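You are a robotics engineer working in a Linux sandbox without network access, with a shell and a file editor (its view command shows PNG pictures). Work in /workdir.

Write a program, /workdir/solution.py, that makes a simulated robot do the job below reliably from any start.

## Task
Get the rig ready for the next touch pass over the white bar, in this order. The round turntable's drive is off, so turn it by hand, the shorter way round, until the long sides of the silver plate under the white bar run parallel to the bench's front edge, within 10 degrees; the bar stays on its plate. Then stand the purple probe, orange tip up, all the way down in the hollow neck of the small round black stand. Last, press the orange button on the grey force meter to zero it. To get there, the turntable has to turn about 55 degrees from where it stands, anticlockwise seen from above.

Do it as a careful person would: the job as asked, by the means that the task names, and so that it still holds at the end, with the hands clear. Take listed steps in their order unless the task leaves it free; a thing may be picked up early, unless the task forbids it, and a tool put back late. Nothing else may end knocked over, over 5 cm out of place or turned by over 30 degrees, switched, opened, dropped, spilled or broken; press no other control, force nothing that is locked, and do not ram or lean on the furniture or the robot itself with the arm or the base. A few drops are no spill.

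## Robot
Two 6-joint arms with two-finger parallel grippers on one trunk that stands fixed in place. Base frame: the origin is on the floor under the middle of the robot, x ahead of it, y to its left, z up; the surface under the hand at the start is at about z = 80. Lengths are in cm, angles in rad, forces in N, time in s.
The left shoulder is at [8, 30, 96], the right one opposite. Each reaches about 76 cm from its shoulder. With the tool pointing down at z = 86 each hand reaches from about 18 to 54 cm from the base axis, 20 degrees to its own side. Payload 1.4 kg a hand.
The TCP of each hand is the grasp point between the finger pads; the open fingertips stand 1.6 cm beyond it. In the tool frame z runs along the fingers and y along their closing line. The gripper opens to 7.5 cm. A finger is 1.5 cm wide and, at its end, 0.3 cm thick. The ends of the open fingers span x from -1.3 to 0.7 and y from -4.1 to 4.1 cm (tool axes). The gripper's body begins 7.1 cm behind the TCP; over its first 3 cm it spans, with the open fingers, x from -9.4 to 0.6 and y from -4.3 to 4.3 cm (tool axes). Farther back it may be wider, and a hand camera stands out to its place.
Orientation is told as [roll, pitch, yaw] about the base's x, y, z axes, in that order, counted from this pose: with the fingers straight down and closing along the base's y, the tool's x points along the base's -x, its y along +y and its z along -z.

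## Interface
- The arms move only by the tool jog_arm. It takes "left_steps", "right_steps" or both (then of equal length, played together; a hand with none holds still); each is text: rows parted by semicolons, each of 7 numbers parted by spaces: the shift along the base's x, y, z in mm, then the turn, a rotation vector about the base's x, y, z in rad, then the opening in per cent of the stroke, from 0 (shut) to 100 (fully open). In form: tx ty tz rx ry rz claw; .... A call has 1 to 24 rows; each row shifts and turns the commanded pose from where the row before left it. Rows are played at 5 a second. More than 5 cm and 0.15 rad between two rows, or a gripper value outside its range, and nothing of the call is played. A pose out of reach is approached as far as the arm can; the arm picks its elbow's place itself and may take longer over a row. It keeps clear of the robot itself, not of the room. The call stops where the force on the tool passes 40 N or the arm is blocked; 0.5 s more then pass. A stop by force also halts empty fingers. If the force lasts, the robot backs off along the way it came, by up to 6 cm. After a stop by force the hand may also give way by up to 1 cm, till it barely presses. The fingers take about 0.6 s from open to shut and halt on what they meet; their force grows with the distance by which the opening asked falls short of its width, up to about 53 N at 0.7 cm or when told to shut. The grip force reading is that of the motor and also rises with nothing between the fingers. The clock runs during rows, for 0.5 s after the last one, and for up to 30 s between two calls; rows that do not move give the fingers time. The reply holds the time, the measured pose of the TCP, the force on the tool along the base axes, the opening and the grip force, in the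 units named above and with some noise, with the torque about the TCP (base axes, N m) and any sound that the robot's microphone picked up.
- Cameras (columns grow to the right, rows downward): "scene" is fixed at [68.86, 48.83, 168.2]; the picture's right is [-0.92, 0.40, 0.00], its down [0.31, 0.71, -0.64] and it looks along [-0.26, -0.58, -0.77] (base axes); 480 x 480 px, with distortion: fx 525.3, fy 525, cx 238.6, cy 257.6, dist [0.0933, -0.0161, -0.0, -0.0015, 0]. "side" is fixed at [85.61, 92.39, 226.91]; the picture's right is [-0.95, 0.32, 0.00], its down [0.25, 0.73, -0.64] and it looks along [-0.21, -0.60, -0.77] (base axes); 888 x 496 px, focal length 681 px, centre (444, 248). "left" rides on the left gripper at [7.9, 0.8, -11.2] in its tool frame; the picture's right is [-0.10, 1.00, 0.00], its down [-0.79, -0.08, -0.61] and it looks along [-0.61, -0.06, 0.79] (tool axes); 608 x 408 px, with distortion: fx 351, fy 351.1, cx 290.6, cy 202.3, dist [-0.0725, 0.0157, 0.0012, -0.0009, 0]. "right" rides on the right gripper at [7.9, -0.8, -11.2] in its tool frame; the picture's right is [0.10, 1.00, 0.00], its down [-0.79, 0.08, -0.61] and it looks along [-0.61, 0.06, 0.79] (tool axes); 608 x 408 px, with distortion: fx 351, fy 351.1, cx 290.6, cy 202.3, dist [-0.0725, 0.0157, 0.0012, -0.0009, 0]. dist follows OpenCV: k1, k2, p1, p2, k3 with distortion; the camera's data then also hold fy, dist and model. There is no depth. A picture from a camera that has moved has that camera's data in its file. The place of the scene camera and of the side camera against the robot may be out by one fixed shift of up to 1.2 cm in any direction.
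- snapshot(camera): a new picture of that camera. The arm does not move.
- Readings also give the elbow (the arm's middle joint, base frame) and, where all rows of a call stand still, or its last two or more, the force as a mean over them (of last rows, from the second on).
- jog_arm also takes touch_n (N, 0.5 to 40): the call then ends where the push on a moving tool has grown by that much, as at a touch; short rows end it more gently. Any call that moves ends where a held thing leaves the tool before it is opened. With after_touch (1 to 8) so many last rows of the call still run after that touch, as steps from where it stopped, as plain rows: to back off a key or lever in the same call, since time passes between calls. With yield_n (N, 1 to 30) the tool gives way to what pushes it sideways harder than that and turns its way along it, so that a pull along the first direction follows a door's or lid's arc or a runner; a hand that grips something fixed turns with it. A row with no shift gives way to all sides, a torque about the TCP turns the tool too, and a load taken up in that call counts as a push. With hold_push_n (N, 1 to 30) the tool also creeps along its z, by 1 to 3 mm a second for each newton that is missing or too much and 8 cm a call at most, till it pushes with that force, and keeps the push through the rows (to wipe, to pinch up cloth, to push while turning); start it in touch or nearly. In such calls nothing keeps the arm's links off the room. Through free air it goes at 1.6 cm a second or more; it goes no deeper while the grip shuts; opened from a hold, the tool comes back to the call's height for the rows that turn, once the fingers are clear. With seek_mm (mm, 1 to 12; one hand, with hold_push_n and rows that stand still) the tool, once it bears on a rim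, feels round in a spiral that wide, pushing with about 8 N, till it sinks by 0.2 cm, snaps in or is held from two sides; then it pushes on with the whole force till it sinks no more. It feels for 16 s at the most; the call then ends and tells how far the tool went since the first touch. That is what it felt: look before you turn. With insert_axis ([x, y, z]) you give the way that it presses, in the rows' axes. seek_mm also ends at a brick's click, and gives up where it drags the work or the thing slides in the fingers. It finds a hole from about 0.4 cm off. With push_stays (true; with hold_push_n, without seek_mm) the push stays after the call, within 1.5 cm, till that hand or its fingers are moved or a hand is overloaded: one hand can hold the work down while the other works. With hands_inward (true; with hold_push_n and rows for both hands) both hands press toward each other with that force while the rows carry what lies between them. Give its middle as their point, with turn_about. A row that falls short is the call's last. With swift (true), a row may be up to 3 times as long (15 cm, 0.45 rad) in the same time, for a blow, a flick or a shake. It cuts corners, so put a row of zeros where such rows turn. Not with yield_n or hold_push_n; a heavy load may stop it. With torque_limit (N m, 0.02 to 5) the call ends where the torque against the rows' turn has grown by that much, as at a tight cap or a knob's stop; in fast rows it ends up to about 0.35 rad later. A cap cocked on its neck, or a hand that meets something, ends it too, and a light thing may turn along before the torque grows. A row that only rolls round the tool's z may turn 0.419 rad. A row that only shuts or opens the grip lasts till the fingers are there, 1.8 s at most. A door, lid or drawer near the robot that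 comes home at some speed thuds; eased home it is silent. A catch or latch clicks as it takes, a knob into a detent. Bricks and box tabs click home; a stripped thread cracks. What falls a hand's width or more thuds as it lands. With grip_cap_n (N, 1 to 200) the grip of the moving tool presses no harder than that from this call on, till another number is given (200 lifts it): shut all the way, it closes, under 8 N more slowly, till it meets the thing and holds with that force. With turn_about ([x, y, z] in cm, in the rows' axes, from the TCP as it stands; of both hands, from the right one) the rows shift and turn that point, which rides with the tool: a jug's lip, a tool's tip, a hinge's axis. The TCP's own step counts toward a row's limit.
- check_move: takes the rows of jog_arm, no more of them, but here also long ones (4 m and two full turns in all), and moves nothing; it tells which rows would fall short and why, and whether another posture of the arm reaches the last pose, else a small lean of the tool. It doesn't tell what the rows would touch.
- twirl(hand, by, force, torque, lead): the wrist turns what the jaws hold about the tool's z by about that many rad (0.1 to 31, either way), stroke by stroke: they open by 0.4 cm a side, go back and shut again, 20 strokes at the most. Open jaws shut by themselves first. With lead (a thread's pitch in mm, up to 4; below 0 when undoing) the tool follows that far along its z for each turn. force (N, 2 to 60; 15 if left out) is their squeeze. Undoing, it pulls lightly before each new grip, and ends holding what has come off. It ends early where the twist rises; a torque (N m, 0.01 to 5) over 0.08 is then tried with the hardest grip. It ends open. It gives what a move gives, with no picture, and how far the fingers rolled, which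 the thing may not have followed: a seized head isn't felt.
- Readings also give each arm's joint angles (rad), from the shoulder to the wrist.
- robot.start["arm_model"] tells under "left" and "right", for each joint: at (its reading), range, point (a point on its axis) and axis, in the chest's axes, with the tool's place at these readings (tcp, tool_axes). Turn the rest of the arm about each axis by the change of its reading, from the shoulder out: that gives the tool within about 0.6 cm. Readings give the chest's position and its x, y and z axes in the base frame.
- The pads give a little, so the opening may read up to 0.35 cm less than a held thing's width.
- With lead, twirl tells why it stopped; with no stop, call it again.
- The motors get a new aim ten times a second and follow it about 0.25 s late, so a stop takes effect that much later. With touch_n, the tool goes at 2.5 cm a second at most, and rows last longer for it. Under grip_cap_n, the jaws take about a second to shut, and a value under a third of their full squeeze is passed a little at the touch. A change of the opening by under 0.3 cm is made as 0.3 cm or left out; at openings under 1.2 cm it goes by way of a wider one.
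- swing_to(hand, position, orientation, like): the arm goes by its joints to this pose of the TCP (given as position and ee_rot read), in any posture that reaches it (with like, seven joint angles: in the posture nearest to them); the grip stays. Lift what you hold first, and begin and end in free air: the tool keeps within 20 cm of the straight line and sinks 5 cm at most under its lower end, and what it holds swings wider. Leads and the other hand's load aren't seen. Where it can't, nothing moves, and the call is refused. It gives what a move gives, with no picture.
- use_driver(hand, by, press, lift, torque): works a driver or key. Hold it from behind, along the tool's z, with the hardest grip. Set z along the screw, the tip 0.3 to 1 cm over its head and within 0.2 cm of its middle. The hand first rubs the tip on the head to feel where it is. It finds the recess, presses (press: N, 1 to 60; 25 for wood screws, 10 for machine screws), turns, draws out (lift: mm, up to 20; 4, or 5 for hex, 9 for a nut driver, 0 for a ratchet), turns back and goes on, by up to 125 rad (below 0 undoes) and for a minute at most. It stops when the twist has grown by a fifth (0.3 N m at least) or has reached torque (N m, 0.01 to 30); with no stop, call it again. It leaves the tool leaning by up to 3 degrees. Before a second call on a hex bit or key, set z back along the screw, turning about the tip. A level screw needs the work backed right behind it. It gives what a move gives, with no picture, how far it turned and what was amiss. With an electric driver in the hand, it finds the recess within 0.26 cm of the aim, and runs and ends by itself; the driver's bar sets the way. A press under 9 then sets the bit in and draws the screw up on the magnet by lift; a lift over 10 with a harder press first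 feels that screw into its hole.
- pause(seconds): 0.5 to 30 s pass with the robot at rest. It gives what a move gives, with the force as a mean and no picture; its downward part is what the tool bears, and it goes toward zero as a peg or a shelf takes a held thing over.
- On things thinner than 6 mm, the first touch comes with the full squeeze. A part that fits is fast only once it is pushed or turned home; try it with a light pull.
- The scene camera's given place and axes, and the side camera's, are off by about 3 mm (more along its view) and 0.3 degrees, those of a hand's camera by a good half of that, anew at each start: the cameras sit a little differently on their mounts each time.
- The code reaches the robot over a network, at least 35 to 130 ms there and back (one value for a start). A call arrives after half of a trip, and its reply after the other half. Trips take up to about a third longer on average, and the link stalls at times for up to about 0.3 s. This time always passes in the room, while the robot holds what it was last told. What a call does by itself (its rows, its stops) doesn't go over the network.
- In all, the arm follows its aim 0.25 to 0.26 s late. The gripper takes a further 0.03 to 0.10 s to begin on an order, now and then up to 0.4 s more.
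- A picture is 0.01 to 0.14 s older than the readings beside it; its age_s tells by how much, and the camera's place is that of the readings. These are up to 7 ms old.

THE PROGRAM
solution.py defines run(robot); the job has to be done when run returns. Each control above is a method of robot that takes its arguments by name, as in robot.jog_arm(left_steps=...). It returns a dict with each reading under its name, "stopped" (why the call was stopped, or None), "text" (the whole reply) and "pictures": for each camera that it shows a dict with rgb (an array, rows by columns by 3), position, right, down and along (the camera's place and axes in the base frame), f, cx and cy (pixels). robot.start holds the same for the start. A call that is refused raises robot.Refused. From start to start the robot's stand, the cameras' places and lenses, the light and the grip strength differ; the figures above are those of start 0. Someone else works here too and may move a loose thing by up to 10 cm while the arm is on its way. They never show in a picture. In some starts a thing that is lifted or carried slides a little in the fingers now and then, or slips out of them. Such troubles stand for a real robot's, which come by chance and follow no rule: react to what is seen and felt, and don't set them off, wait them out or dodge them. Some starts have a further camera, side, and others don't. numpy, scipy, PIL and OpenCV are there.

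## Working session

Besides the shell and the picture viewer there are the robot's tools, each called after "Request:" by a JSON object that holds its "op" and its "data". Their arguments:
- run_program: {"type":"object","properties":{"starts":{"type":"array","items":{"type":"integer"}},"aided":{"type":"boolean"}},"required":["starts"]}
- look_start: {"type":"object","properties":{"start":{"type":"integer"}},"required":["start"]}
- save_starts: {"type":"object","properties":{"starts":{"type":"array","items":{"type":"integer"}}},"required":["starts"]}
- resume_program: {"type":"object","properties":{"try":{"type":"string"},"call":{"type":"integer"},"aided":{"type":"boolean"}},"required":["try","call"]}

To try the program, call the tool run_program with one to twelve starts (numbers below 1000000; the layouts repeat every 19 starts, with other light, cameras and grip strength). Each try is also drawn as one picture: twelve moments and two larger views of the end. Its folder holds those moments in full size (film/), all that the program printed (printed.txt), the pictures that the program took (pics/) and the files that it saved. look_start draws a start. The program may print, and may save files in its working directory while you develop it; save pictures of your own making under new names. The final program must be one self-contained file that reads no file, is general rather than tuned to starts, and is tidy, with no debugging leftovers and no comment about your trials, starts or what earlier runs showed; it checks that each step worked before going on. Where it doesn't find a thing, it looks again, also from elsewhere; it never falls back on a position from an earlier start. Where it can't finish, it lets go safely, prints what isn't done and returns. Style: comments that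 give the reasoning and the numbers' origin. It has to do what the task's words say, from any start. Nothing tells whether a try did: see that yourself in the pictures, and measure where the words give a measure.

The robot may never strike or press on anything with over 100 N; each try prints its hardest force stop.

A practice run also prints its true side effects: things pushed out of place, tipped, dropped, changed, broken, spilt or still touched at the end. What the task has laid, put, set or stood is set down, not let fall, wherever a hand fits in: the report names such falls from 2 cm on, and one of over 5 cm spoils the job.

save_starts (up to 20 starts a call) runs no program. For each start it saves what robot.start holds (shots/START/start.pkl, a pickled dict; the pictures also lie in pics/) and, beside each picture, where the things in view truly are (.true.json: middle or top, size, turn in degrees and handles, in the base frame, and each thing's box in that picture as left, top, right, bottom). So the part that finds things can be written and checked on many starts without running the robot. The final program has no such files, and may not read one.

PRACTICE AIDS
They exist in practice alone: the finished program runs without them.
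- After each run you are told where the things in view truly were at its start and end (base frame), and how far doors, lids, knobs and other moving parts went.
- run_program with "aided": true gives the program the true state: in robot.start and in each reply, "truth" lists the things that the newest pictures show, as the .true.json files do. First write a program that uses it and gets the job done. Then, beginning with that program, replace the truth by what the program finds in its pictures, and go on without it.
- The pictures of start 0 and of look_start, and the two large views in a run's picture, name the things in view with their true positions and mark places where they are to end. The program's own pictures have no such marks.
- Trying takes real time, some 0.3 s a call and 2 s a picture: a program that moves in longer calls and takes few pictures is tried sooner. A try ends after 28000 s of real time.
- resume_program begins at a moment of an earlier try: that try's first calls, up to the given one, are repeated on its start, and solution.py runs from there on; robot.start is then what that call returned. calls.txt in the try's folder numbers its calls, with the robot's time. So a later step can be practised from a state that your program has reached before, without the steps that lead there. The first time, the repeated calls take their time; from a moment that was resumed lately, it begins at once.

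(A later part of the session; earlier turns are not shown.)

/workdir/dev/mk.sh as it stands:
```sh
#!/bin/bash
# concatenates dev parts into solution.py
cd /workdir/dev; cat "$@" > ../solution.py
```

Request:
{"op": "run_program", "data": {"starts": [9,0,2], "aided": true}}

```text
start 9: the program ran to its end; ended at 340 s after 355 calls; force stops 0; side effects: probe is still touched; picture: runs/020_start9/film.png
truly, at the start (base frame, cm): turntable middle [75.2, 9.7, 90.9], turned to 35.0 degrees (shut 0.0, open 90.0); touch probe middle [38.6, 20.0, 80.8], turned -90.0 degrees; probe stand well top [45.0, 0.0, 80.8], turned -90.0 degrees; tare button middle [62.5, -21.3, 85.2], slid to -0.0 (shut 0.0, open 0.4); rubber tip middle [32.1, 20.0, 80.8], turned -90.0 degrees; log button middle [58.7, -23.5, 85.2], slid to -0.0 (shut 0.0, open 0.4); plus jog button middle [59.2, 37.3, 85.6], slid to -0.0 (shut 0.0, open 0.4); unit dial middle [61.3, -30.3, 85.7], turned to -40.0 degrees (shut -40.0, open 40.0); minus jog button middle [59.2, 41.3, 85.6], slid to -0.0 (shut 0.0, open 0.4); 20 g test weight middle [59.0, -41.3, 81.9], turned -90.0 degrees; clear button middle [62.5, -25.7, 85.2], slid to -0.0 (shut 0.0, open 0.4); 50 g test weight middle [59.0, -44.1, 82.2], turned -90.0 degrees; stop knob middle [64.3, 34.9, 87.9], slid to 0.0 (shut 0.0, open 0.8); sweep button middle [59.2, 45.7, 85.6], slid to -0.0 (shut 0.0, open 0.4); meter switch middle [61.3, -16.7, 85.7], turned to 60.0 degrees (shut 0.0, open 60.0); weight block middle [59.0, -46.9, 80.8], turned -90.0 degrees
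truly, at the end (base frame, cm): turntable middle [75.2, 9.7, 90.9], turned to 35.0 degrees (shut 0.0, open 90.0); touch probe middle [45.1, 0.3, 95.7], turned 119.0 degrees; probe stand well top [45.3, 0.2, 80.8], turned -88.0 degrees; tare button middle [62.5, -21.3, 85.2], slid to -0.0 (shut 0.0, open 0.4); rubber tip middle [45.1, 0.1, 102.2], turned 119.0 degrees; probe stand middle [45.3, 0.2, 82.7], turned -88.0 degrees; meter switch middle [61.3, -16.7, 85.7], turned to 60.0 degrees (shut 0.0, open 60.0); 50 g test weight middle [59.0, -44.1, 82.2], turned -90.0 degrees; 20 g test weight middle [59.0, -41.3, 81.9], turned -90.0 degrees; 100 g test weight middle [59.0, -47.5, 82.6], turned -90.0 degrees; log button middle [58.7, -23.5, 85.2], slid to -0.0 (shut 0.0, open 0.4); 200 g test weight middle [59.0, -51.5, 83.1], turned -90.0 degrees; weight block middle [59.0, -46.9, 80.8], turned -90.0 degrees; unit dial middle [61.3, -30.3, 85.7], turned to -40.0 degrees (shut -40.0, open 40.0); white bar middle [76.3, 8.2, 95.0], turned -145.0 degrees; force plate middle [76.3, 8.2, 93.7], slid to -0.0 (shut 0.0, open 0.0)
truly, parts that move: turntable turns from 0 (shut) to 90 (open) degrees: 35 at the start, 35 to 35 on the way, 35 at the end; tare button slides from 0 (shut) to 4 (open) mm: -0 at the start, -0 to -0 on the way, -0 at the end; log button slides from 0 (shut) to 4 (open) mm: -0 at the start, -0 to -0 on the way, -0 at the end; plus jog button slides from 0 (shut) to 4 (open) mm: -0 at the start, -0 to -0 on the way, -0 at the end; unit dial turns from -40 (shut) to 40 (open) degrees: -40 at the start, -40 to -40 on the way, -40 at the end; minus jog button slides from 0 (shut) to 4 (open) mm: -0 at the start, -0 to -0 on the way, -0 at the end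; clear button slides from 0 (shut) to 4 (open) mm: -0 at the start, -0 to -0 on the way, -0 at the end; stop knob slides from 0 (shut) to 8 (open) mm: 0 at the start, 0 to 0 on the way, 0 at the end
left 30:ok0 -110:ok2 -110:FAIL3 -100:ok2 20:ok2 30:ok2

start 0: the program ran to its end; ended at 487 s after 580 calls; force stops 0; side effects: probe is still touched; picture: runs/020_start0/film.png
truly, at the start (base frame, cm): turntable middle [80.2, -0.3, 90.9], turned to 35.0 degrees (shut 0.0, open 90.0); touch probe middle [43.6, 10.0, 80.8], turned -90.0 degrees; probe stand well top [50.0, -10.0, 80.8], turned -90.0 degrees; tare button middle [67.5, -31.3, 85.2], slid to -0.0 (shut 0.0, open 0.4); rubber tip middle [37.1, 10.0, 80.8], turned -90.0 degrees; probe stand middle [50.0, -10.0, 82.7], turned -90.0 degrees; minus jog button middle [64.2, 31.3, 85.6], slid to -0.0 (shut 0.0, open 0.4); log button middle [63.7, -33.5, 85.2], slid to -0.0 (shut 0.0, open 0.4); plus jog button middle [64.2, 27.3, 85.6], slid to -0.0 (shut 0.0, open 0.4); sweep button middle [64.2, 35.7, 85.6], slid to -0.0 (shut 0.0, open 0.4); home button middle [64.2, 39.7, 85.6], slid to -0.0 (shut 0.0, open 0.4); meter switch middle [66.3, -26.7, 85.7], turned to 60.0 degrees (shut 0.0, open 60.0); go button middle [64.2, 43.7, 85.6], slid to -0.0 (shut 0.0, open 0.4); clear button middle [67.5, -35.7, 85.2], slid to -0.0 (shut 0.0, open 0.4); unit dial middle [66.3, -40.3, 85.7], turned to -40.0 degrees (shut -40.0, open 40.0); stop knob middle [69.3, 24.9, 87.9], slid to 0.0 (shut 0.0, open 0.8)
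truly, at the end (base frame, cm): turntable middle [80.2, -0.3, 90.9], turned to 35.0 degrees (shut 0.0, open 90.0); touch probe middle [49.1, -10.3, 94.0], turned -165.0 degrees; probe stand well top [49.1, -10.2, 80.8], turned -89.0 degrees; tare button middle [67.5, -31.3, 85.2], slid to -0.0 (shut 0.0, open 0.4); rubber tip middle [49.3, -10.3, 100.5], turned -165.0 degrees; probe stand middle [49.1, -10.2, 82.7], turned -89.0 degrees; meter switch middle [66.3, -26.7, 85.7], turned to 60.0 degrees (shut 0.0, open 60.0); log button middle [63.7, -33.5, 85.2], slid to -0.0 (shut 0.0, open 0.4); clear button middle [67.5, -35.7, 85.2], slid to -0.0 (shut 0.0, open 0.4); go button middle [64.2, 43.7, 85.6], slid to -0.0 (shut 0.0, open 0.4); home button middle [64.2, 39.7, 85.6], slid to -0.0 (shut 0.0, open 0.4); sweep button middle [64.2, 35.7, 85.6], slid to -0.0 (shut 0.0, open 0.4); white bar middle [81.3, -1.8, 95.0], turned -145.0 degrees; force plate middle [81.3, -1.8, 93.7], slid to -0.0 (shut 0.0, open 0.0); minus jog button middle [64.2, 31.3, 85.6], slid to -0.0 (shut 0.0, open 0.4); unit dial middle [66.3, -40.3, 85.7], turned to -40.0 degrees (shut -40.0, open 40.0)
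truly, parts that move: turntable turns from 0 (shut) to 90 (open) degrees: 35 at the start, 35 to 35 on the way, 35 at the end; tare button slides from 0 (shut) to 4 (open) mm: -0 at the start, -0 to -0 on the way, -0 at the end; minus jog button slides from 0 (shut) to 4 (open) mm: -0 at the start, -0 to -0 on the way, -0 at the end; log button slides from 0 (shut) to 4 (open) mm: -0 at the start, -0 to -0 on the way, -0 at the end; plus jog button slides from 0 (shut) to 4 (open) mm: -0 at the start, -0 to -0 on the way, -0 at the end; sweep button slides from 0 (shut) to 4 (open) mm: -0 at the start, -0 to -0 on the way, -0 at the end; home button slides from 0 (shut) to 4 (open) mm: -0 at the start, -0 to -0 on the way, -0 at the end; meter switch turns from 0 (shut) to 60 (open) degrees: 60 at the start, 60 to 60 on the way, 60 at the end
right 90:ok7 -40:ok0 -40:ok5 90:ok2 90:ok7 100:ok2

start 2: the program ran to its end; ended at 392 s after 436 calls; force stops 0; side effects: probe is still touched; picture: runs/020_start2/film.png
truly, at the start (base frame, cm): turntable middle [80.2, 4.7, 90.9], turned to 35.0 degrees (shut 0.0, open 90.0); touch probe middle [43.6, 15.0, 80.8], turned -90.0 degrees; probe stand well top [50.0, -5.0, 80.8], turned -90.0 degrees; tare button middle [67.5, -26.3, 85.2], slid to -0.0 (shut 0.0, open 0.4); rubber tip middle [37.1, 15.0, 80.8], turned -90.0 degrees; log button middle [63.7, -28.5, 85.2], slid to -0.0 (shut 0.0, open 0.4); plus jog button middle [64.2, 32.3, 85.6], slid to -0.0 (shut 0.0, open 0.4); minus jog button middle [64.2, 36.3, 85.6], slid to -0.0 (shut 0.0, open 0.4); sweep button middle [64.2, 40.7, 85.6], slid to -0.0 (shut 0.0, open 0.4); unit dial middle [66.3, -35.3, 85.7], turned to -40.0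 degrees (shut -40.0, open 40.0); clear button middle [67.5, -30.7, 85.2], slid to -0.0 (shut 0.0, open 0.4); meter switch middle [66.3, -21.7, 85.7], turned to 60.0 degrees (shut 0.0, open 60.0); probe stand middle [50.0, -5.0, 82.7], turned -90.0 degrees; home button middle [64.2, 44.7, 85.6], slid to -0.0 (shut 0.0, open 0.4); stop knob middle [69.3, 29.9, 87.9], slid to 0.0 (shut 0.0, open 0.8); 20 g test weight middle [64.0, -46.3, 81.9], turned -90.0 degrees
truly, at the end (base frame, cm): turntable middle [80.2, 4.7, 90.9], turned to 35.0 degrees (shut 0.0, open 90.0); touch probe middle [49.9, -4.7, 95.5], turned -159.0 degrees; probe stand well top [49.6, -5.1, 80.8], turned -90.0 degrees; tare button middle [67.5, -26.3, 85.2], slid to -0.0 (shut 0.0, open 0.4); rubber tip middle [49.7, -4.7, 102.0], turned -159.0 degrees; probe stand middle [49.6, -5.1, 82.7], turned -90.0 degrees; meter switch middle [66.3, -21.7, 85.7], turned to 60.0 degrees (shut 0.0, open 60.0); log button middle [63.7, -28.5, 85.2], slid to -0.0 (shut 0.0, open 0.4); white bar middle [81.3, 3.2, 95.0], turned -145.0 degrees; force plate middle [81.3, 3.2, 93.7], slid to -0.0 (shut 0.0, open 0.0); clear button middle [67.5, -30.7, 85.2], slid to -0.0 (shut 0.0, open 0.4); home button middle [64.2, 44.7, 85.6], slid to -0.0 (shut 0.0, open 0.4); sweep button middle [64.2, 40.7, 85.6], slid to -0.0 (shut 0.0, open 0.4); go button middle [64.2, 48.7, 85.6], slid to -0.0 (shut 0.0, open 0.4); minus jog button middle [64.2, 36.3, 85.6], slid to -0.0 (shut 0.0, open 0.4); plus jog button middle [64.2, 32.3, 85.6], slid to -0.0 (shut 0.0, open 0.4)
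truly, parts that move: turntable turns from 0 (shut) to 90 (open) degrees: 35 at the start, 35 to 35 on the way, 35 at the end; tare button slides from 0 (shut) to 4 (open) mm: -0 at the start, -0 to -0 on the way, -0 at the end; log button slides from 0 (shut) to 4 (open) mm: -0 at the start, -0 to -0 on the way, -0 at the end; plus jog button slides from 0 (shut) to 4 (open) mm: -0 at the start, -0 to -0 on the way, -0 at the end; minus jog button slides from 0 (shut) to 4 (open) mm: -0 at the start, -0 to -0 on the way, -0 at the end; sweep button slides from 0 (shut) to 4 (open) mm: -0 at the start, -0 to -0 on the way, -0 at the end; unit dial turns from -40 (shut) to 40 (open) degrees: -40 at the start, -40 to -40 on the way, -40 at the end; clear button slides from 0 (shut) to 4 (open) mm: -0 at the start, -0 to -0 on the way, -0 at the end
right -40:ok8 -40:FAIL7 -40:ok1 -30:FAIL2 90:ok0 100:FAIL1
```

```bash
cd /workdir; ls; ls src x dev runs | head -100; wc -l src/*.py; cat src/mk.sh
```

```text
dev
kin0.py
pics
runs
shots
solution.py
src
start0
summ.py
v
dev:
L.py
base.py
cam.py
e1.py
e2.py
e3.py
e4.py
e5.py
fit.py
ins.py
lib0.py
mk.sh
mont.py
show.py
src_v1
t1.py
t2.py
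t3.py
t4.py
t5.py
t6.py
u1.py
u10.py
u11.py
u2.py
u3.py
u4.py
u5.py
u6.py
u7.py
u8.py
u9.py

runs:
002_start0
003_start0
004_start0
005_start0
006_start0
007_start0
008_start0
009_start0
010_start0
011_start4
012_start0
013_start1
013_start2
013_start3
013_start9
014_start2
015_start3
016_start2
016_start3
017_start0
017_start2
017_start3
017_start9
018_start2
019_start0
019_start3
019_start9
020_start0
020_start2
020_start9

src:
harness.py
mk.sh
p1_base.py
p2_shapes.py
p3_view.py
p4_find.py
p5_arm.py
p6_room.py
p7_turn.py
p8_probe.py
p9_run.py
x
   66 src/harness.py
  102 src/p1_base.py
  140 src/p2_shapes.py
  151 src/p3_view.py
  166 src/p4_find.py
  209 src/p5_arm.py
  184 src/p6_room.py
  112 src/p7_turn.py
  242 src/p8_probe.py
   61 src/p9_run.py
 1433 total
#!/bin/bash
# mk.sh [dev|extra files]: builds solution.py; with arguments those files are appended (development only)
cd /workdir/src; cat p[0-9]*.py "$@" > ../solution.py; python -m py_compile ../solution.py && rm -rf ../__pycache__ && wc -l ../solution.pyls: cannot access 'x': No such file or directory
```

```bash
cd /workdir; cat src/p1_base.py src/p2_shapes.py
```

```text
"""Ready the touch rig: turn the turntable, stand the probe, zero the meter.

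Things are found by fitting their outlines to a picture. The fixed cameras give
the rough places; the hand that does the work then looks for itself, because its
readings are some degrees off but its camera and its fingers err together.
Lengths are in cm and angles in rad, in the robot's base frame.
"""
import itertools
from collections import namedtuple

import cv2
import numpy as np
from scipy.ndimage import map_coordinates, maximum_filter
from scipy.spatial.transform import Rotation

X, Y, Z = np.eye(3)
rad = np.radians
Pose = namedtuple("Pose", "at axes")


class Failed(Exception):
    """A step that cannot be finished; the text says why."""


# ---------------------------------------------------------------- geometry

def length(v):
    return np.linalg.norm(v, axis=-1)


def unit(v):
    return v / (length(v)[..., None] + 1e-12)


def flat(v):
    return v * (X + Y)


def turn(vector):
    return Rotation.from_rotvec(vector).as_matrix()


def about(axis, angle):
    """The rotation about one of the base's axes, given by its index."""
    c, s = np.cos(angle), np.sin(angle)
    i, j = (axis + 1) % 3, (axis + 2) % 3
    matrix = np.eye(3)
    matrix[i, i], matrix[i, j], matrix[j, i], matrix[j, j] = c, -s, s, c
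    return matrix


def turn_between(a, b):
    """The rotation vector that takes axes a to axes b."""
    return Rotation.from_matrix(b @ a.T).as_rotvec()


def heading(v):
    return np.arctan2(v[..., 1], v[..., 0])


def toward(angle):
    return np.stack([np.cos(angle), np.sin(angle), np.zeros_like(angle)], -1)


def wrap(angle, period=2 * np.pi):
    return (angle + period / 2) % period - period / 2


def axes_along(z, x):
    """Axes with the given z, and their x as near to the given one as may be."""
    y = unit(np.cross(z, x))
    return np.column_stack([np.cross(y, unit(z)), y, unit(z)])


def shifted(pose, by):
    return Pose(pose.at + by, pose.axes)


def compose(frame, pose):
    """A pose given in a frame, told in that frame's parent."""
    return Pose(frame.at + frame.axes @ pose.at, frame.axes @ pose.axes)


def relative(frame, pose):
    """A pose told in a frame's own axes."""
    return Pose((pose.at - frame.at) @ frame.axes, frame.axes.T @ pose.axes)


def hand_for(held, thing):
    """The pose of a hand that has what it holds at the given pose."""
    axes = thing.axes @ held.axes.T
    return Pose(thing.at - axes @ held.at, axes)


def grid(*ticks):
    return np.stack(np.meshgrid(*ticks, indexing="ij"), -1).astype(float)


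def span(half, step):
    return np.arange(-int(half / step), int(half / step) + 1) * step


# ---------------------------------------------------------------- the things
# Sizes of the rig's parts, from outlines fitted to close pictures.

BENCH = 80.0  # height of the bench top, as the task gives it
DISC_TOP, DISC_RADIUS = BENCH + 11.0, 10.4
PLATE_HALF = (6.0, 3.35)  # half length and half width of the plate and the bar's slab
PLATE_SHIFT = 2.2  # the plate lies this far to one side of the disc's middle
PLATE_LOW, SLAB_TOP, RIDGE_TOP = 2.5, 4.1, 5.95  # over the disc
RIDGE_HALF = (5.2, 0.7)
PROBE_LENGTH, PROBE_RADIUS = 14.0, 0.8
PURPLE_END, TIP_START = 9.25, 11.95  # from the probe's butt
BODY_RADIUS, TIP_RADIUS = 0.71, 0.79  # as they look: colours fade just inside the true edge
# Gripped here it hangs nearly balanced, and the fingers stay 1 cm over the stand's neck.
GRIP_POINT = 7.3
STAND_RADIUS, BRIM_TOP, NECK_FOOT = 3.4, 0.95, 1.4
NECK_RADIUS, MOUTH_RADIUS, STAND_TOP, WELL_FLOOR = 1.32, 0.93, 5.5, 0.8
BUTTON_TOP, BUTTON_RADIUS, BUTTON_HEIGHT = BENCH + 5.6, 0.85, 0.5

UPRIGHT, LYING = [0, 1], [2]  # which of a thing's own axes are level
GREY, CREAM, PURPLE, ORANGE = range(4)  # layers of a picture


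class Outline:
    """The edges of a thing as seen from `eye`, all in the thing's own frame.

    Each edge point has a normal, square to the line of sight, a picture layer
    and a sign: 1 where the layer rises outward, -1 where it falls, 0 for either.
    """

    def __init__(self, eye):
        self.eye = eye
        self.parts = []

    def add(self, points, tangent, outward, layer, sign):
        normals = unit(np.cross(tangent, points - self.eye))
        normals *= np.where(np.sum(normals * outward, -1, keepdims=True) < 0, -1, 1)
        self.parts.append((points, normals, np.full(len(points), layer), np.full(len(points), sign)))

    def arc(self, z, radius, first, last, count, layer, sign):
        """Part of a circle round the z axis; 0 degrees faces the eye."""
        out = toward(heading(self.eye) + rad(np.linspace(first, last, count)))
        self.add(radius * out + z * Z, np.cross(Z, out), out, layer, sign)

    def flanks(self, low, high, radius, count, layer, sign):
        """The two lines where the sight grazes a cylinder round the z axis."""
        graze = np.arccos(radius / max(length(flat(self.eye)), radius))
        for side in (1, -1):
            out = toward(heading(self.eye) + side * graze)
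            self.add(radius * out + np.linspace(low, high, count)[:, None] * Z, Z, out, layer, sign)

    def end(self, z, facing, radius, count, layer, sign):
        """The half of a cylinder's end that stands against the background."""
        middle = 180 if (self.eye[2] - z) * facing > 0 else 0
        self.arc(z, radius, middle - 70, middle + 70, count, layer, sign)

    def dome(self, z, radius, count, layer, sign):
        sight = unit(self.eye - z * Z)
        across = unit(np.cross(sight, Z))
        angle = rad(np.linspace(-80, 80, count))[:, None]
        out = np.cross(across, sight) * np.cos(angle) + across * np.sin(angle)
        self.add(z * Z + radius * out, np.cross(sight, out), out, layer, sign)

    def block(self, box, neighbour, layer, sign):
        """A box's silhouette, without the parts that overlap a neighbouring box."""
        middle, half = box
        for axis, a, b in itertools.product(range(3), (1, -1), (1, -1)):
            along, first, second = np.roll(np.eye(3), -axis, 0) * [[1], [a], [b]]
            edge = middle + (first + second) * half
            if ((self.eye - edge) @ first > 0) != ((self.eye - edge) @ second > 0):
                count = int(np.ceil(1.6 * half[axis]))
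                points = edge + ((np.arange(count) * 2 + 1) / count - 1)[:, None] * along * half
                points = points[~pierces(points, self.eye - points, neighbour)]
                self.add(points, along, first + second, layer, sign)

    def arrays(self):
        return [np.concatenate(part) for part in zip(*self.parts)]


def pierces(points, directions, box):
    """Whether the endless lines through the points pass through a box."""
    middle, half = box
    cuts = [(middle + side * (half + 0.02) - points) / (directions + 1e-9) for side in (1, -1)]
    return np.minimum(*cuts).max(-1) < np.maximum(*cuts).min(-1)


def table_shape(eye):
    """Origin in the middle of the disc's top, x along the plate, y to the bare half."""
    shape = Outline(eye)
    slab, ridge = ((np.array([0, -PLATE_SHIFT, (low + top) / 2]), np.array([*half, (top - low) / 2]))
                   for half, low, top in ((PLATE_HALF, PLATE_LOW, SLAB_TOP), (RIDGE_HALF, SLAB_TOP, RIDGE_TOP)))
    shape.block(slab, ridge, CREAM, -1)
    shape.block(ridge, slab, CREAM, -1)
    # The ridge's shaded flank still shows where glare turns the disc as white as the bar.
    near = Y if eye[1] > -PLATE_SHIFT else -Y
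    crest = ridge[0] + (np.linspace(-0.85, 0.85, 8)[:, None] * X + near + Z) * ridge[1]
    shape.add(crest, X, near, GREY, 0)
    shape.arc(0, DISC_RADIUS, -120, 120, 30, GREY, 0)
    return shape.arrays()


def stand_shape(eye):
    """Origin in the middle of the foot. Walls are darker than what lies around them."""
    shape = Outline(eye)
    # Close up, often just a strip of it shows between the fingers: sample it densely.
    n = 18 if length(eye) < 45 else 6
    shape.arc(0, STAND_RADIUS, -65, 65, 2 * n, GREY, 1)
    shape.arc(BRIM_TOP, STAND_RADIUS, -65, 65, 2 * n, GREY, -1)
    shape.arc(BRIM_TOP, STAND_RADIUS, 85, 140, n, GREY, 0)
    shape.arc(BRIM_TOP, STAND_RADIUS, -140, -85, n, GREY, 0)
    shape.arc(NECK_FOOT, NECK_RADIUS, -70, 70, n, GREY, 1)
    shape.flanks(NECK_FOOT + 0.3, STAND_TOP - 0.6, NECK_RADIUS, n, GREY, 1)
    shape.arc(STAND_TOP, MOUTH_RADIUS, -170, 170, 3 * n, GREY, 1)
    return shape.arrays()


def probe_shape(eye, sunk=0):
    """Origin in the butt, z toward the orange tip; the first `sunk` cm are hidden."""
    shape = Outline(eye)
    shape.flanks(sunk + 0.4, PURPLE_END - 0.3, BODY_RADIUS, 14, PURPLE, -1)
    if not sunk:
        shape.end(0, -1, BODY_RADIUS, 9, PURPLE, -1)
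    shape.end(TIP_START, -1, TIP_RADIUS, 7, ORANGE, -1)
    shape.flanks(TIP_START + 0.2, PROBE_LENGTH - TIP_RADIUS, TIP_RADIUS, 4, ORANGE, -1)
    shape.dome(PROBE_LENGTH - TIP_RADIUS, TIP_RADIUS, 9, ORANGE, -1)
    return shape.arrays()


def seated_probe_shape(eye):
    return probe_shape(eye, sunk=STAND_TOP - WELL_FLOOR)


def button_shape(eye):
    """Origin in the middle of the button's top."""
    shape = Outline(eye)
    shape.end(0, 1, BUTTON_RADIUS, 12, ORANGE, -1)
    shape.end(-BUTTON_HEIGHT, -1, BUTTON_RADIUS, 12, ORANGE, -1)
    shape.flanks(-0.8 * BUTTON_HEIGHT, -0.2 * BUTTON_HEIGHT, BUTTON_RADIUS, 3, ORANGE, -1)
    return shape.arrays()
```

```bash
cd /workdir; cat src/p3_view.py src/p4_find.py
```

```text
# ---------------------------------------------------------------- pictures

Match = namedtuple("Match", "pose hits seen total")  # edge points found, in view, in all


def camera_pose(picture):
    u, _, vt = np.linalg.svd(np.column_stack([picture[k] for k in ("right", "down", "along")]))
    return Pose(np.array(picture["position"], float), u @ vt)  # the given axes are rounded, so square them up


class View:
    """One picture and its camera."""

    def __init__(self, picture, camera, on_hand):
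        self.eye, self.axes = camera
        self.on_hand = on_hand
        self.focal = np.array([picture["f"], picture.get("fy", picture["f"])], float)
        self.centre = np.array([picture["cx"], picture["cy"]], float)
        self.dist = np.array(picture.get("dist", np.zeros(5)), float)
        self.rgb = cv2.GaussianBlur(np.asarray(picture["rgb"], np.float32), (0, 0), 0.7)
        r, g, b = np.moveaxis(self.rgb, -1, 0)
        # Logarithms give edges in the shade as much weight as bright ones.
        grey = 60 * np.log((r + g + b) / 3 + 8)
        purple = 120 * np.log(((r + b) / 2 + 20) / (g + 20))
        self.layers = np.stack([grey, grey + 0.6 * (r - b), purple, r - b])
        self.clear = np.zeros(r.shape, np.uint8)
        self.clear[3:-3, 3:-3] = 1

    def hide(self, points):
        """Leave out what lies behind the hull of these points."""
        cv2.fillConvexPoly(self.clear, cv2.convexHull(np.round(self.project(points)).astype(np.int32)), 0)

    def project(self, points):
        local = (points - self.eye) @ self.axes
        depth = np.maximum(local[..., 2], 1e-3)
        # Far outside the picture the lens model means nothing, so hold it there.
        x, y = (np.clip(local[..., i] / depth, -1.6, 1.6) for i in (0, 1))
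        k1, k2, p1, p2, k3 = self.dist
        r2 = x * x + y * y
        gain = 1 + r2 * (k1 + r2 * (k2 + r2 * k3))
        bent = np.stack([x * gain + 2 * p1 * x * y + p2 * (r2 + 2 * x * x),
                         y * gain + 2 * p2 * x * y + p1 * (r2 + 2 * y * y)], -1)
        return bent * self.focal + self.centre

    def ray(self, pixels):
        matrix = np.vstack([np.column_stack([np.diag(self.focal), self.centre]), Z])
        plain = cv2.undistortPoints(np.reshape(pixels, (-1, 1, 2)).astype(float), matrix, self.dist)
        rays = np.column_stack([plain[:, 0], np.ones(len(plain))]) @ self.axes.T
        return unit(rays).reshape(np.shape(pixels)[:-1] + (3,))

    def at_height(self, pixels, z):
        rays = self.ray(pixels)
        return self.eye + rays * ((z - self.eye[2]) / np.minimum(rays[..., 2:], -1e-3))

    def shows(self, points):
        u, v = np.moveaxis(np.round(self.project(points)).astype(int), -1, 0)
        rows, columns = self.clear.shape
        return self.clear[np.clip(v, 0, rows - 1), np.clip(u, 0, columns - 1)] > 0

    def sample(self, points, layers):
        u, v = np.moveaxis(self.project(points), -1, 0)
        return map_coordinates(self.layers, [layers + 0 * u, v, u], order=1, mode="nearest")

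    def edges(self, shape, pose):
        """A shape's outline in the base frame; the normals are one pixel long."""
        points, normals, layers, signs = shape((self.eye - pose.at) @ pose.axes)
        points = pose.at + points @ pose.axes.T
        pixel = np.maximum((points - self.eye) @ self.axes[:, 2:], 1) / self.focal[0]
        return points, normals @ pose.axes.T * pixel, layers, signs

    def pixel(self, at):
        """The size in cm of a pixel at that place."""
        return length(at - self.eye) / self.focal[0]

    def sweep(self, shape, places, axes, reach, enough):
        """How well a shape fits at each place: 1 where each edge steps by `enough`.

        The picture is read `reach` cm to either side of each edge.
        """
        scores = np.zeros(places.shape[:-1])
        if not scores.size:
            return scores
        # An outline hardly changes within a few degrees of view, so share it.
        cell = 0.25 * length(places - self.eye).min()
        cells = np.round(places / cell) @ [1e4, 1e2, 1]
        for index in np.unique(cells):
            group = places[cells == index]
            anchor = group.mean(0)
            edges = self.edges(shape, Pose(anchor, axes))
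            points, normals, layers, signs = (part[::len(part) // 100 + 1] for part in edges)
            points = points + (group - anchor)[:, None]
            normals = normals * max(1.3, reach / self.pixel(anchor))
            step = self.sample(points + normals, layers) - self.sample(points - normals, layers)
            # An edge of either sign also answers to grain, so it starts from below zero.
            vote = np.where(signs == 0, np.abs(step) / enough - 0.3, step * signs / enough)
            scores[cells == index] = np.mean(np.clip(vote, -1, 1) * self.shows(points), -1)
        return scores

    def fit(self, shape, guess, slack, reach):
        """Pull a shape's outline onto the picture's edges.

        `slack` says how far the guess may be out, along and about the base's
        axes. Edges are sought within `reach` cm at first, then ever nearer.
        """
        pose, stiffness = guess, np.asarray(slack, float) ** -2
        for width in np.geomspace(np.clip(reach / self.pixel(guess.at), 3, 20), 2.5, 7):
            points, normals, layers, signs = self.edges(shape, pose)
            offset, strength = self.nearest_edges(points, normals, layers, signs, width)
            seen = self.shows(points)
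            trust = np.clip((strength - 3) / 6, 0, 1) * seen  # grain makes steps of about 3
            slope = normals / np.sum(normals ** 2, -1, keepdims=True)
            slope = np.column_stack([slope, np.cross(points - pose.at, slope)])
            pull = stiffness * np.r_[guess.at - pose.at, turn_between(pose.axes, guess.axes)]
            move = np.zeros(6)
            for scale in np.maximum(width / np.arange(1, 6), 0.6):
                weight = trust / (1 + ((offset - slope @ move) / scale) ** 2) ** 2 / max(0.7, width / 4) ** 2
                move = np.linalg.solve(slope.T @ (weight[:, None] * slope) + np.diag(stiffness),
                                       slope.T @ (weight * offset) + pull)
            pose = Pose(pose.at + move[:3], turn(move[3:]) @ pose.axes)
        hits = (trust > 0.3) & (np.abs(offset - slope @ move) < 1)
        return Match(pose, hits.sum(), seen.sum(), len(seen))

    def nearest_edges(self, points, normals, layers, signs, width):
        """Offset in pixels and height of the best step along each normal."""
        ticks = span(width + 1, 0.5)
        along = np.cross(unit(points - self.eye), normals)
        line = points[:, None] + ticks[:, None] * normals[:, None]
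        profile = np.mean([self.sample(line + k * along[:, None], layers[:, None]) for k in (-1.5, 0, 1.5)], 0)
        step, ticks = profile[:, 4:] - profile[:, :-4], ticks[2:-2]
        step = np.where(signs[:, None] == 0, np.abs(step), step * signs[:, None])
        best = np.argmax(step * (1 - 0.4 * (ticks / width) ** 2), 1)
        inner = np.clip(best, 1, len(ticks) - 2)
        a, b, c = (step[np.arange(len(step)), inner + k] for k in (-1, 0, 1))
        between = np.clip(0.5 * (a - c) / np.minimum(a - 2 * b + c, -1e-6), -1, 1)
        return ticks[inner] + 0.5 * between, np.where(best == inner, b, 0)

    def patches(self, hue_from, hue_to, saturation):
        """The pixel sets of one colour, largest first; hues are in degrees."""
        hue, sat, value = np.moveaxis(cv2.cvtColor(self.rgb, cv2.COLOR_RGB2HSV), -1, 0)
        mask = (hue > hue_from) & (hue < hue_to) & (sat > saturation) & (sat * value > 18) & (self.clear > 0)
        count, labels, stats, _ = cv2.connectedComponentsWithStats(mask.astype(np.uint8))
        order = sorted(range(1, count), key=lambda i: -stats[i, cv2.CC_STAT_AREA])
        return [np.argwhere(labels == i)[:, ::-1] for i in order[:25] if stats[i, cv2.CC_STAT_AREA] >= 6]


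def peaks(scores, count):
    """Indices of the highest local maxima."""
    tops = np.argwhere(scores == maximum_filter(scores, 5))
    return [tuple(i) for i in tops[np.argsort(-scores[tuple(tops.T)])[:count]]]


# ---------------------------------------------------------------- finding things
# Each finder gives a pose, or None where too little of the outline is there.

HAND_SLACK = [1.5, 1.5, 1.5, rad(4), rad(4), rad(4)]  # a hand camera is 2 to 6 degrees off
FIXED_SLACK = [1.5, 1.5, 0.5, rad(0.3), rad(0.3), rad(10)]  # a fixed one only 0.3 degrees


def best_fit(view, shape, guesses, reach, share, slack=None):
    """The best of the fitted guesses, if that share of its edges in view is found."""
    slack = slack or (HAND_SLACK if view.on_hand else FIXED_SLACK)
    matches = [view.fit(shape, guess, slack, reach) for guess in guesses]
    sound = [m for m in matches if m.hits >= share * max(m.seen, 0.6 * m.total)]
    return max(sound, key=lambda m: m.hits).pose if sound else None


def likely_poses(view, shape, places, axes, count, reach, enough):
    """The few places of a grid where the shape fits best, as guesses to fit from."""
    scores = view.sweep(shape, places, axes, reach, enough)
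    return [Pose(places[i], axes) for i in peaks(scores, count)]


def heights(view):
    """A hand camera's tilt error makes things seem up to 3 cm high or low."""
    return span(3, 1.5) if view.on_hand else np.zeros(1)


def find_table(view):
    guesses = []
    angles = np.arange(0, 2 * np.pi, rad(10))
    for height in DISC_TOP + heights(view):
        slabs = grid(np.arange(45, 100), np.arange(-45, 45), [height])[:, :, 0]
        # The bar's slab is white, so try only the bright places.
        grey = view.sample(slabs + SLAB_TOP * Z, GREY) * view.shows(slabs + SLAB_TOP * Z)
        bright = (maximum_filter(grey, 3) > grey.max() - 25) & (grey > 0)
        scores = np.zeros(bright.shape + angles.shape)
        for i, angle in enumerate(angles):
            axes = about(2, angle)
            middles = slabs[bright] + PLATE_SHIFT * axes[:, 1]
            scores[bright, i] = view.sweep(table_shape, middles, axes, 0.6, 25)
        guesses += [Pose(slabs[i, j] + PLATE_SHIFT * toward(angles[k] + np.pi / 2), about(2, angles[k]))
                    for i, j, k in peaks(scores, 6)]
    return best_fit(view, table_shape, guesses, 1.0, 0.62)


def find_turned_table(view, table):
    """For a fixed camera, once the disc has been turned about its known middle."""
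    places = table.at + grid(span(1.6, 0.8), span(1.6, 0.8), [0])[:, :, 0]
    axes = [about(2, heading(table.axes[:, 0]) + angle) for angle in span(rad(81), rad(5))]
    scores = np.stack([view.sweep(table_shape, places, a, 0.5, 25) for a in axes], -1)
    guesses = [Pose(places[i, j], axes[k]) for i, j, k in peaks(scores, 3)]
    return best_fit(view, table_shape, guesses, 0.8, 0.62)


def find_table_near(view, table):
    """For a hand camera: 10 degrees of error shift the table by 8 cm, but hardly turn it."""
    across = axes_along(table.at - view.eye, Z)
    places = table.at + grid(span(8, 0.5), span(8, 0.5), span(3, 1.5)) @ across.T
    return best_fit(view, table_shape, likely_poses(view, table_shape, places, table.axes, 5, 0.3, 25), 1.0, 0.62)


def find_front_edge(view):
    """The heading of the bench's front edge: a long line with lighter floor before it."""
    angles = np.pi / 2 + span(rad(25), rad(0.5))
    along, across = toward(angles)[:, None, None], toward(angles - np.pi / 2)[:, None, None]
    points = (np.arange(18, 45, 0.4)[:, None] * X + BENCH * Z)[:, None] + span(55, 2)[:, None] * along
    step = view.sample(points - 0.5 * across, GREY) - view.sample(points + 0.5 * across, GREY)
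    votes = np.sum(np.clip(step / 20, -1, 1) * view.shows(points), -1).max(1)
    return angles[np.argmax(votes)] if votes.max() > 15 else None  # 15 votes are 30 cm of edge


def find_stand(view):
    guesses = []
    for height in BENCH + heights(view):
        places = grid(np.arange(25, 75, 0.35), np.arange(-55, 55, 0.35), [height])[:, :, 0]
        # A hand is only asked about what lies within half a metre of it.
        tried = view.shows(places + STAND_TOP * Z) & (length(places - view.eye) < (50 if view.on_hand else np.inf))
        scores = np.zeros(tried.shape)
        scores[tried] = view.sweep(stand_shape, places[tried], np.eye(3), 0.22, 14)
        guesses += [Pose(places[i], np.eye(3)) for i in peaks(scores, 3 if view.on_hand else 6)]
    # From afar the outline has fewer points, and chance alone finds half of them.
    return best_fit(view, stand_shape, guesses, 0.5, 0.5 if view.on_hand else 0.68)


def find_mouth(view, stand):
    """The stand through the gap between the fingers, where only its place is in doubt."""
    places = stand.at + grid(span(1.0, 0.1), span(1.0, 0.1), [0])[:, :, 0]
    slack = [0.5, 0.5, 0.2, rad(0.5), rad(0.5), rad(0.5)]
    matches = [view.fit(stand_shape, guess, slack, 0.2)
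               for guess in likely_poses(view, stand_shape, places, stand.axes, 3, 0.1, 14)]
    best = max(matches, key=lambda m: m.hits)
    return best.pose if best.hits >= max(0.45 * best.seen, 18) else None


def orange_patches(view):
    return view.patches(8, 40, 0.5)


def find_lying_probe(view):
    """A purple patch and an orange one, a probe's length apart, give the guesses."""
    guesses = []
    for level in BENCH + PROBE_RADIUS + heights(view):
        tips = [view.at_height(patch.mean(0), level) for patch in orange_patches(view)]
        for patch in view.patches(255, 325, 0.3)[:3]:
            body = view.at_height(patch, level).mean(0)
            for tip in tips:
                if 4 < length(tip - body) < 14:
                    along = unit(tip - body)
                    guesses.append(Pose(tip - along * (PROBE_LENGTH + TIP_START) / 2, axes_along(along, Z)))
    return best_fit(view, probe_shape, guesses, 0.8, 0.55)


def find_held_probe(view, hand, held):
    """Its pose in the tool frame; between flat pads it can only slide or swing in their plane."""
    slack = [1, 1, 1, 0.1, 0.1, 0.1]
    probe = best_fit(view, probe_shape, [compose(hand, held)], 0.3, 0.75, slack)
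    if probe is None:
        grip = held.at + length(held.at) * held.axes[:, 2]
        slides = grid(span(1, 0.25), [0], span(3.5, 0.25))[:, 0] @ (hand.axes @ held.axes).T
        guesses = []
        for angle in span(rad(41), rad(5)):
            axes = about(1, angle) @ held.axes
            start = compose(hand, Pose(grip - length(held.at) * axes[:, 2], axes))
            # Seen end-on the outline shrinks to a ring, which any orange blob would fit.
            if abs(unit(view.eye - start.at) @ start.axes[:, 2]) < np.cos(rad(8)):
                guesses += likely_poses(view, probe_shape, start.at + slides, start.axes, 1, 0.15, 20)
        probe = best_fit(view, probe_shape, guesses, 0.3, 0.55, slack)
    if probe is None:
        return None
    probe = relative(hand, probe)
    return Pose(probe.at, axes_along(probe.axes[:, 2], held.axes[:, 0]))


def find_seated_probe(view, stand):
    """The probe upright on the floor of the neck; the stand is sought within 3 cm of its last place."""
    places = stand.at + grid(span(3, 0.25), span(3, 0.25), [0])[:, :, 0]
    # The probe hides the mouth and part of the foot, so half of the outline will do.
    stand = best_fit(view, stand_shape, likely_poses(view, stand_shape, places, stand.axes, 3, 0.22, 14), 0.5, 0.45)
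    if stand is None:
        return None
    places = stand.at + grid(span(0.3, 0.3), span(0.3, 0.3), np.arange(WELL_FLOOR, STAND_TOP, 0.3)) @ stand.axes.T
    guesses = likely_poses(view, seated_probe_shape, places, stand.axes, 2, 0.2, 20)
    probe = best_fit(view, seated_probe_shape, guesses, 0.4, 0.55, [0.3, 0.3, 1.5, rad(3), rad(3), rad(3)])
    return probe if probe and relative(stand, probe).at[2] < WELL_FLOOR + 1.0 else None


def find_button(view):
    """Of the orange things, the button is the round one with a teal button 4.4 cm from it."""
    guesses = []
    marks = [view.at_height(patch.mean(0), BUTTON_TOP) for patch in view.patches(160, 200, 0.3)]
    for patch, height in itertools.product(orange_patches(view), BUTTON_TOP + heights(view)):
        if any(2.5 < length(view.at_height(patch.mean(0), BUTTON_TOP) - mark) < 6.5 for mark in marks):
            middle = view.at_height(patch.mean(0), height - BUTTON_HEIGHT / 2)
            guesses.append(Pose(middle + BUTTON_HEIGHT / 2 * Z, np.eye(3)))
    return best_fit(view, button_shape, guesses, 0.4, 0.55)


def find_button_near(view, button):
    """Close up the teal button may be out of the picture; the size gives the distance."""
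    guesses = []
    for patch in orange_patches(view):
        middle = view.eye + view.ray(patch.mean(0)) * length(button.at - view.eye)
        if length(middle - button.at) < 8:  # 10 degrees of error at the wrist
            guesses.append(Pose(middle + BUTTON_HEIGHT / 2 * Z, np.eye(3)))
    return best_fit(view, button_shape, guesses, 0.4, 0.7)
```

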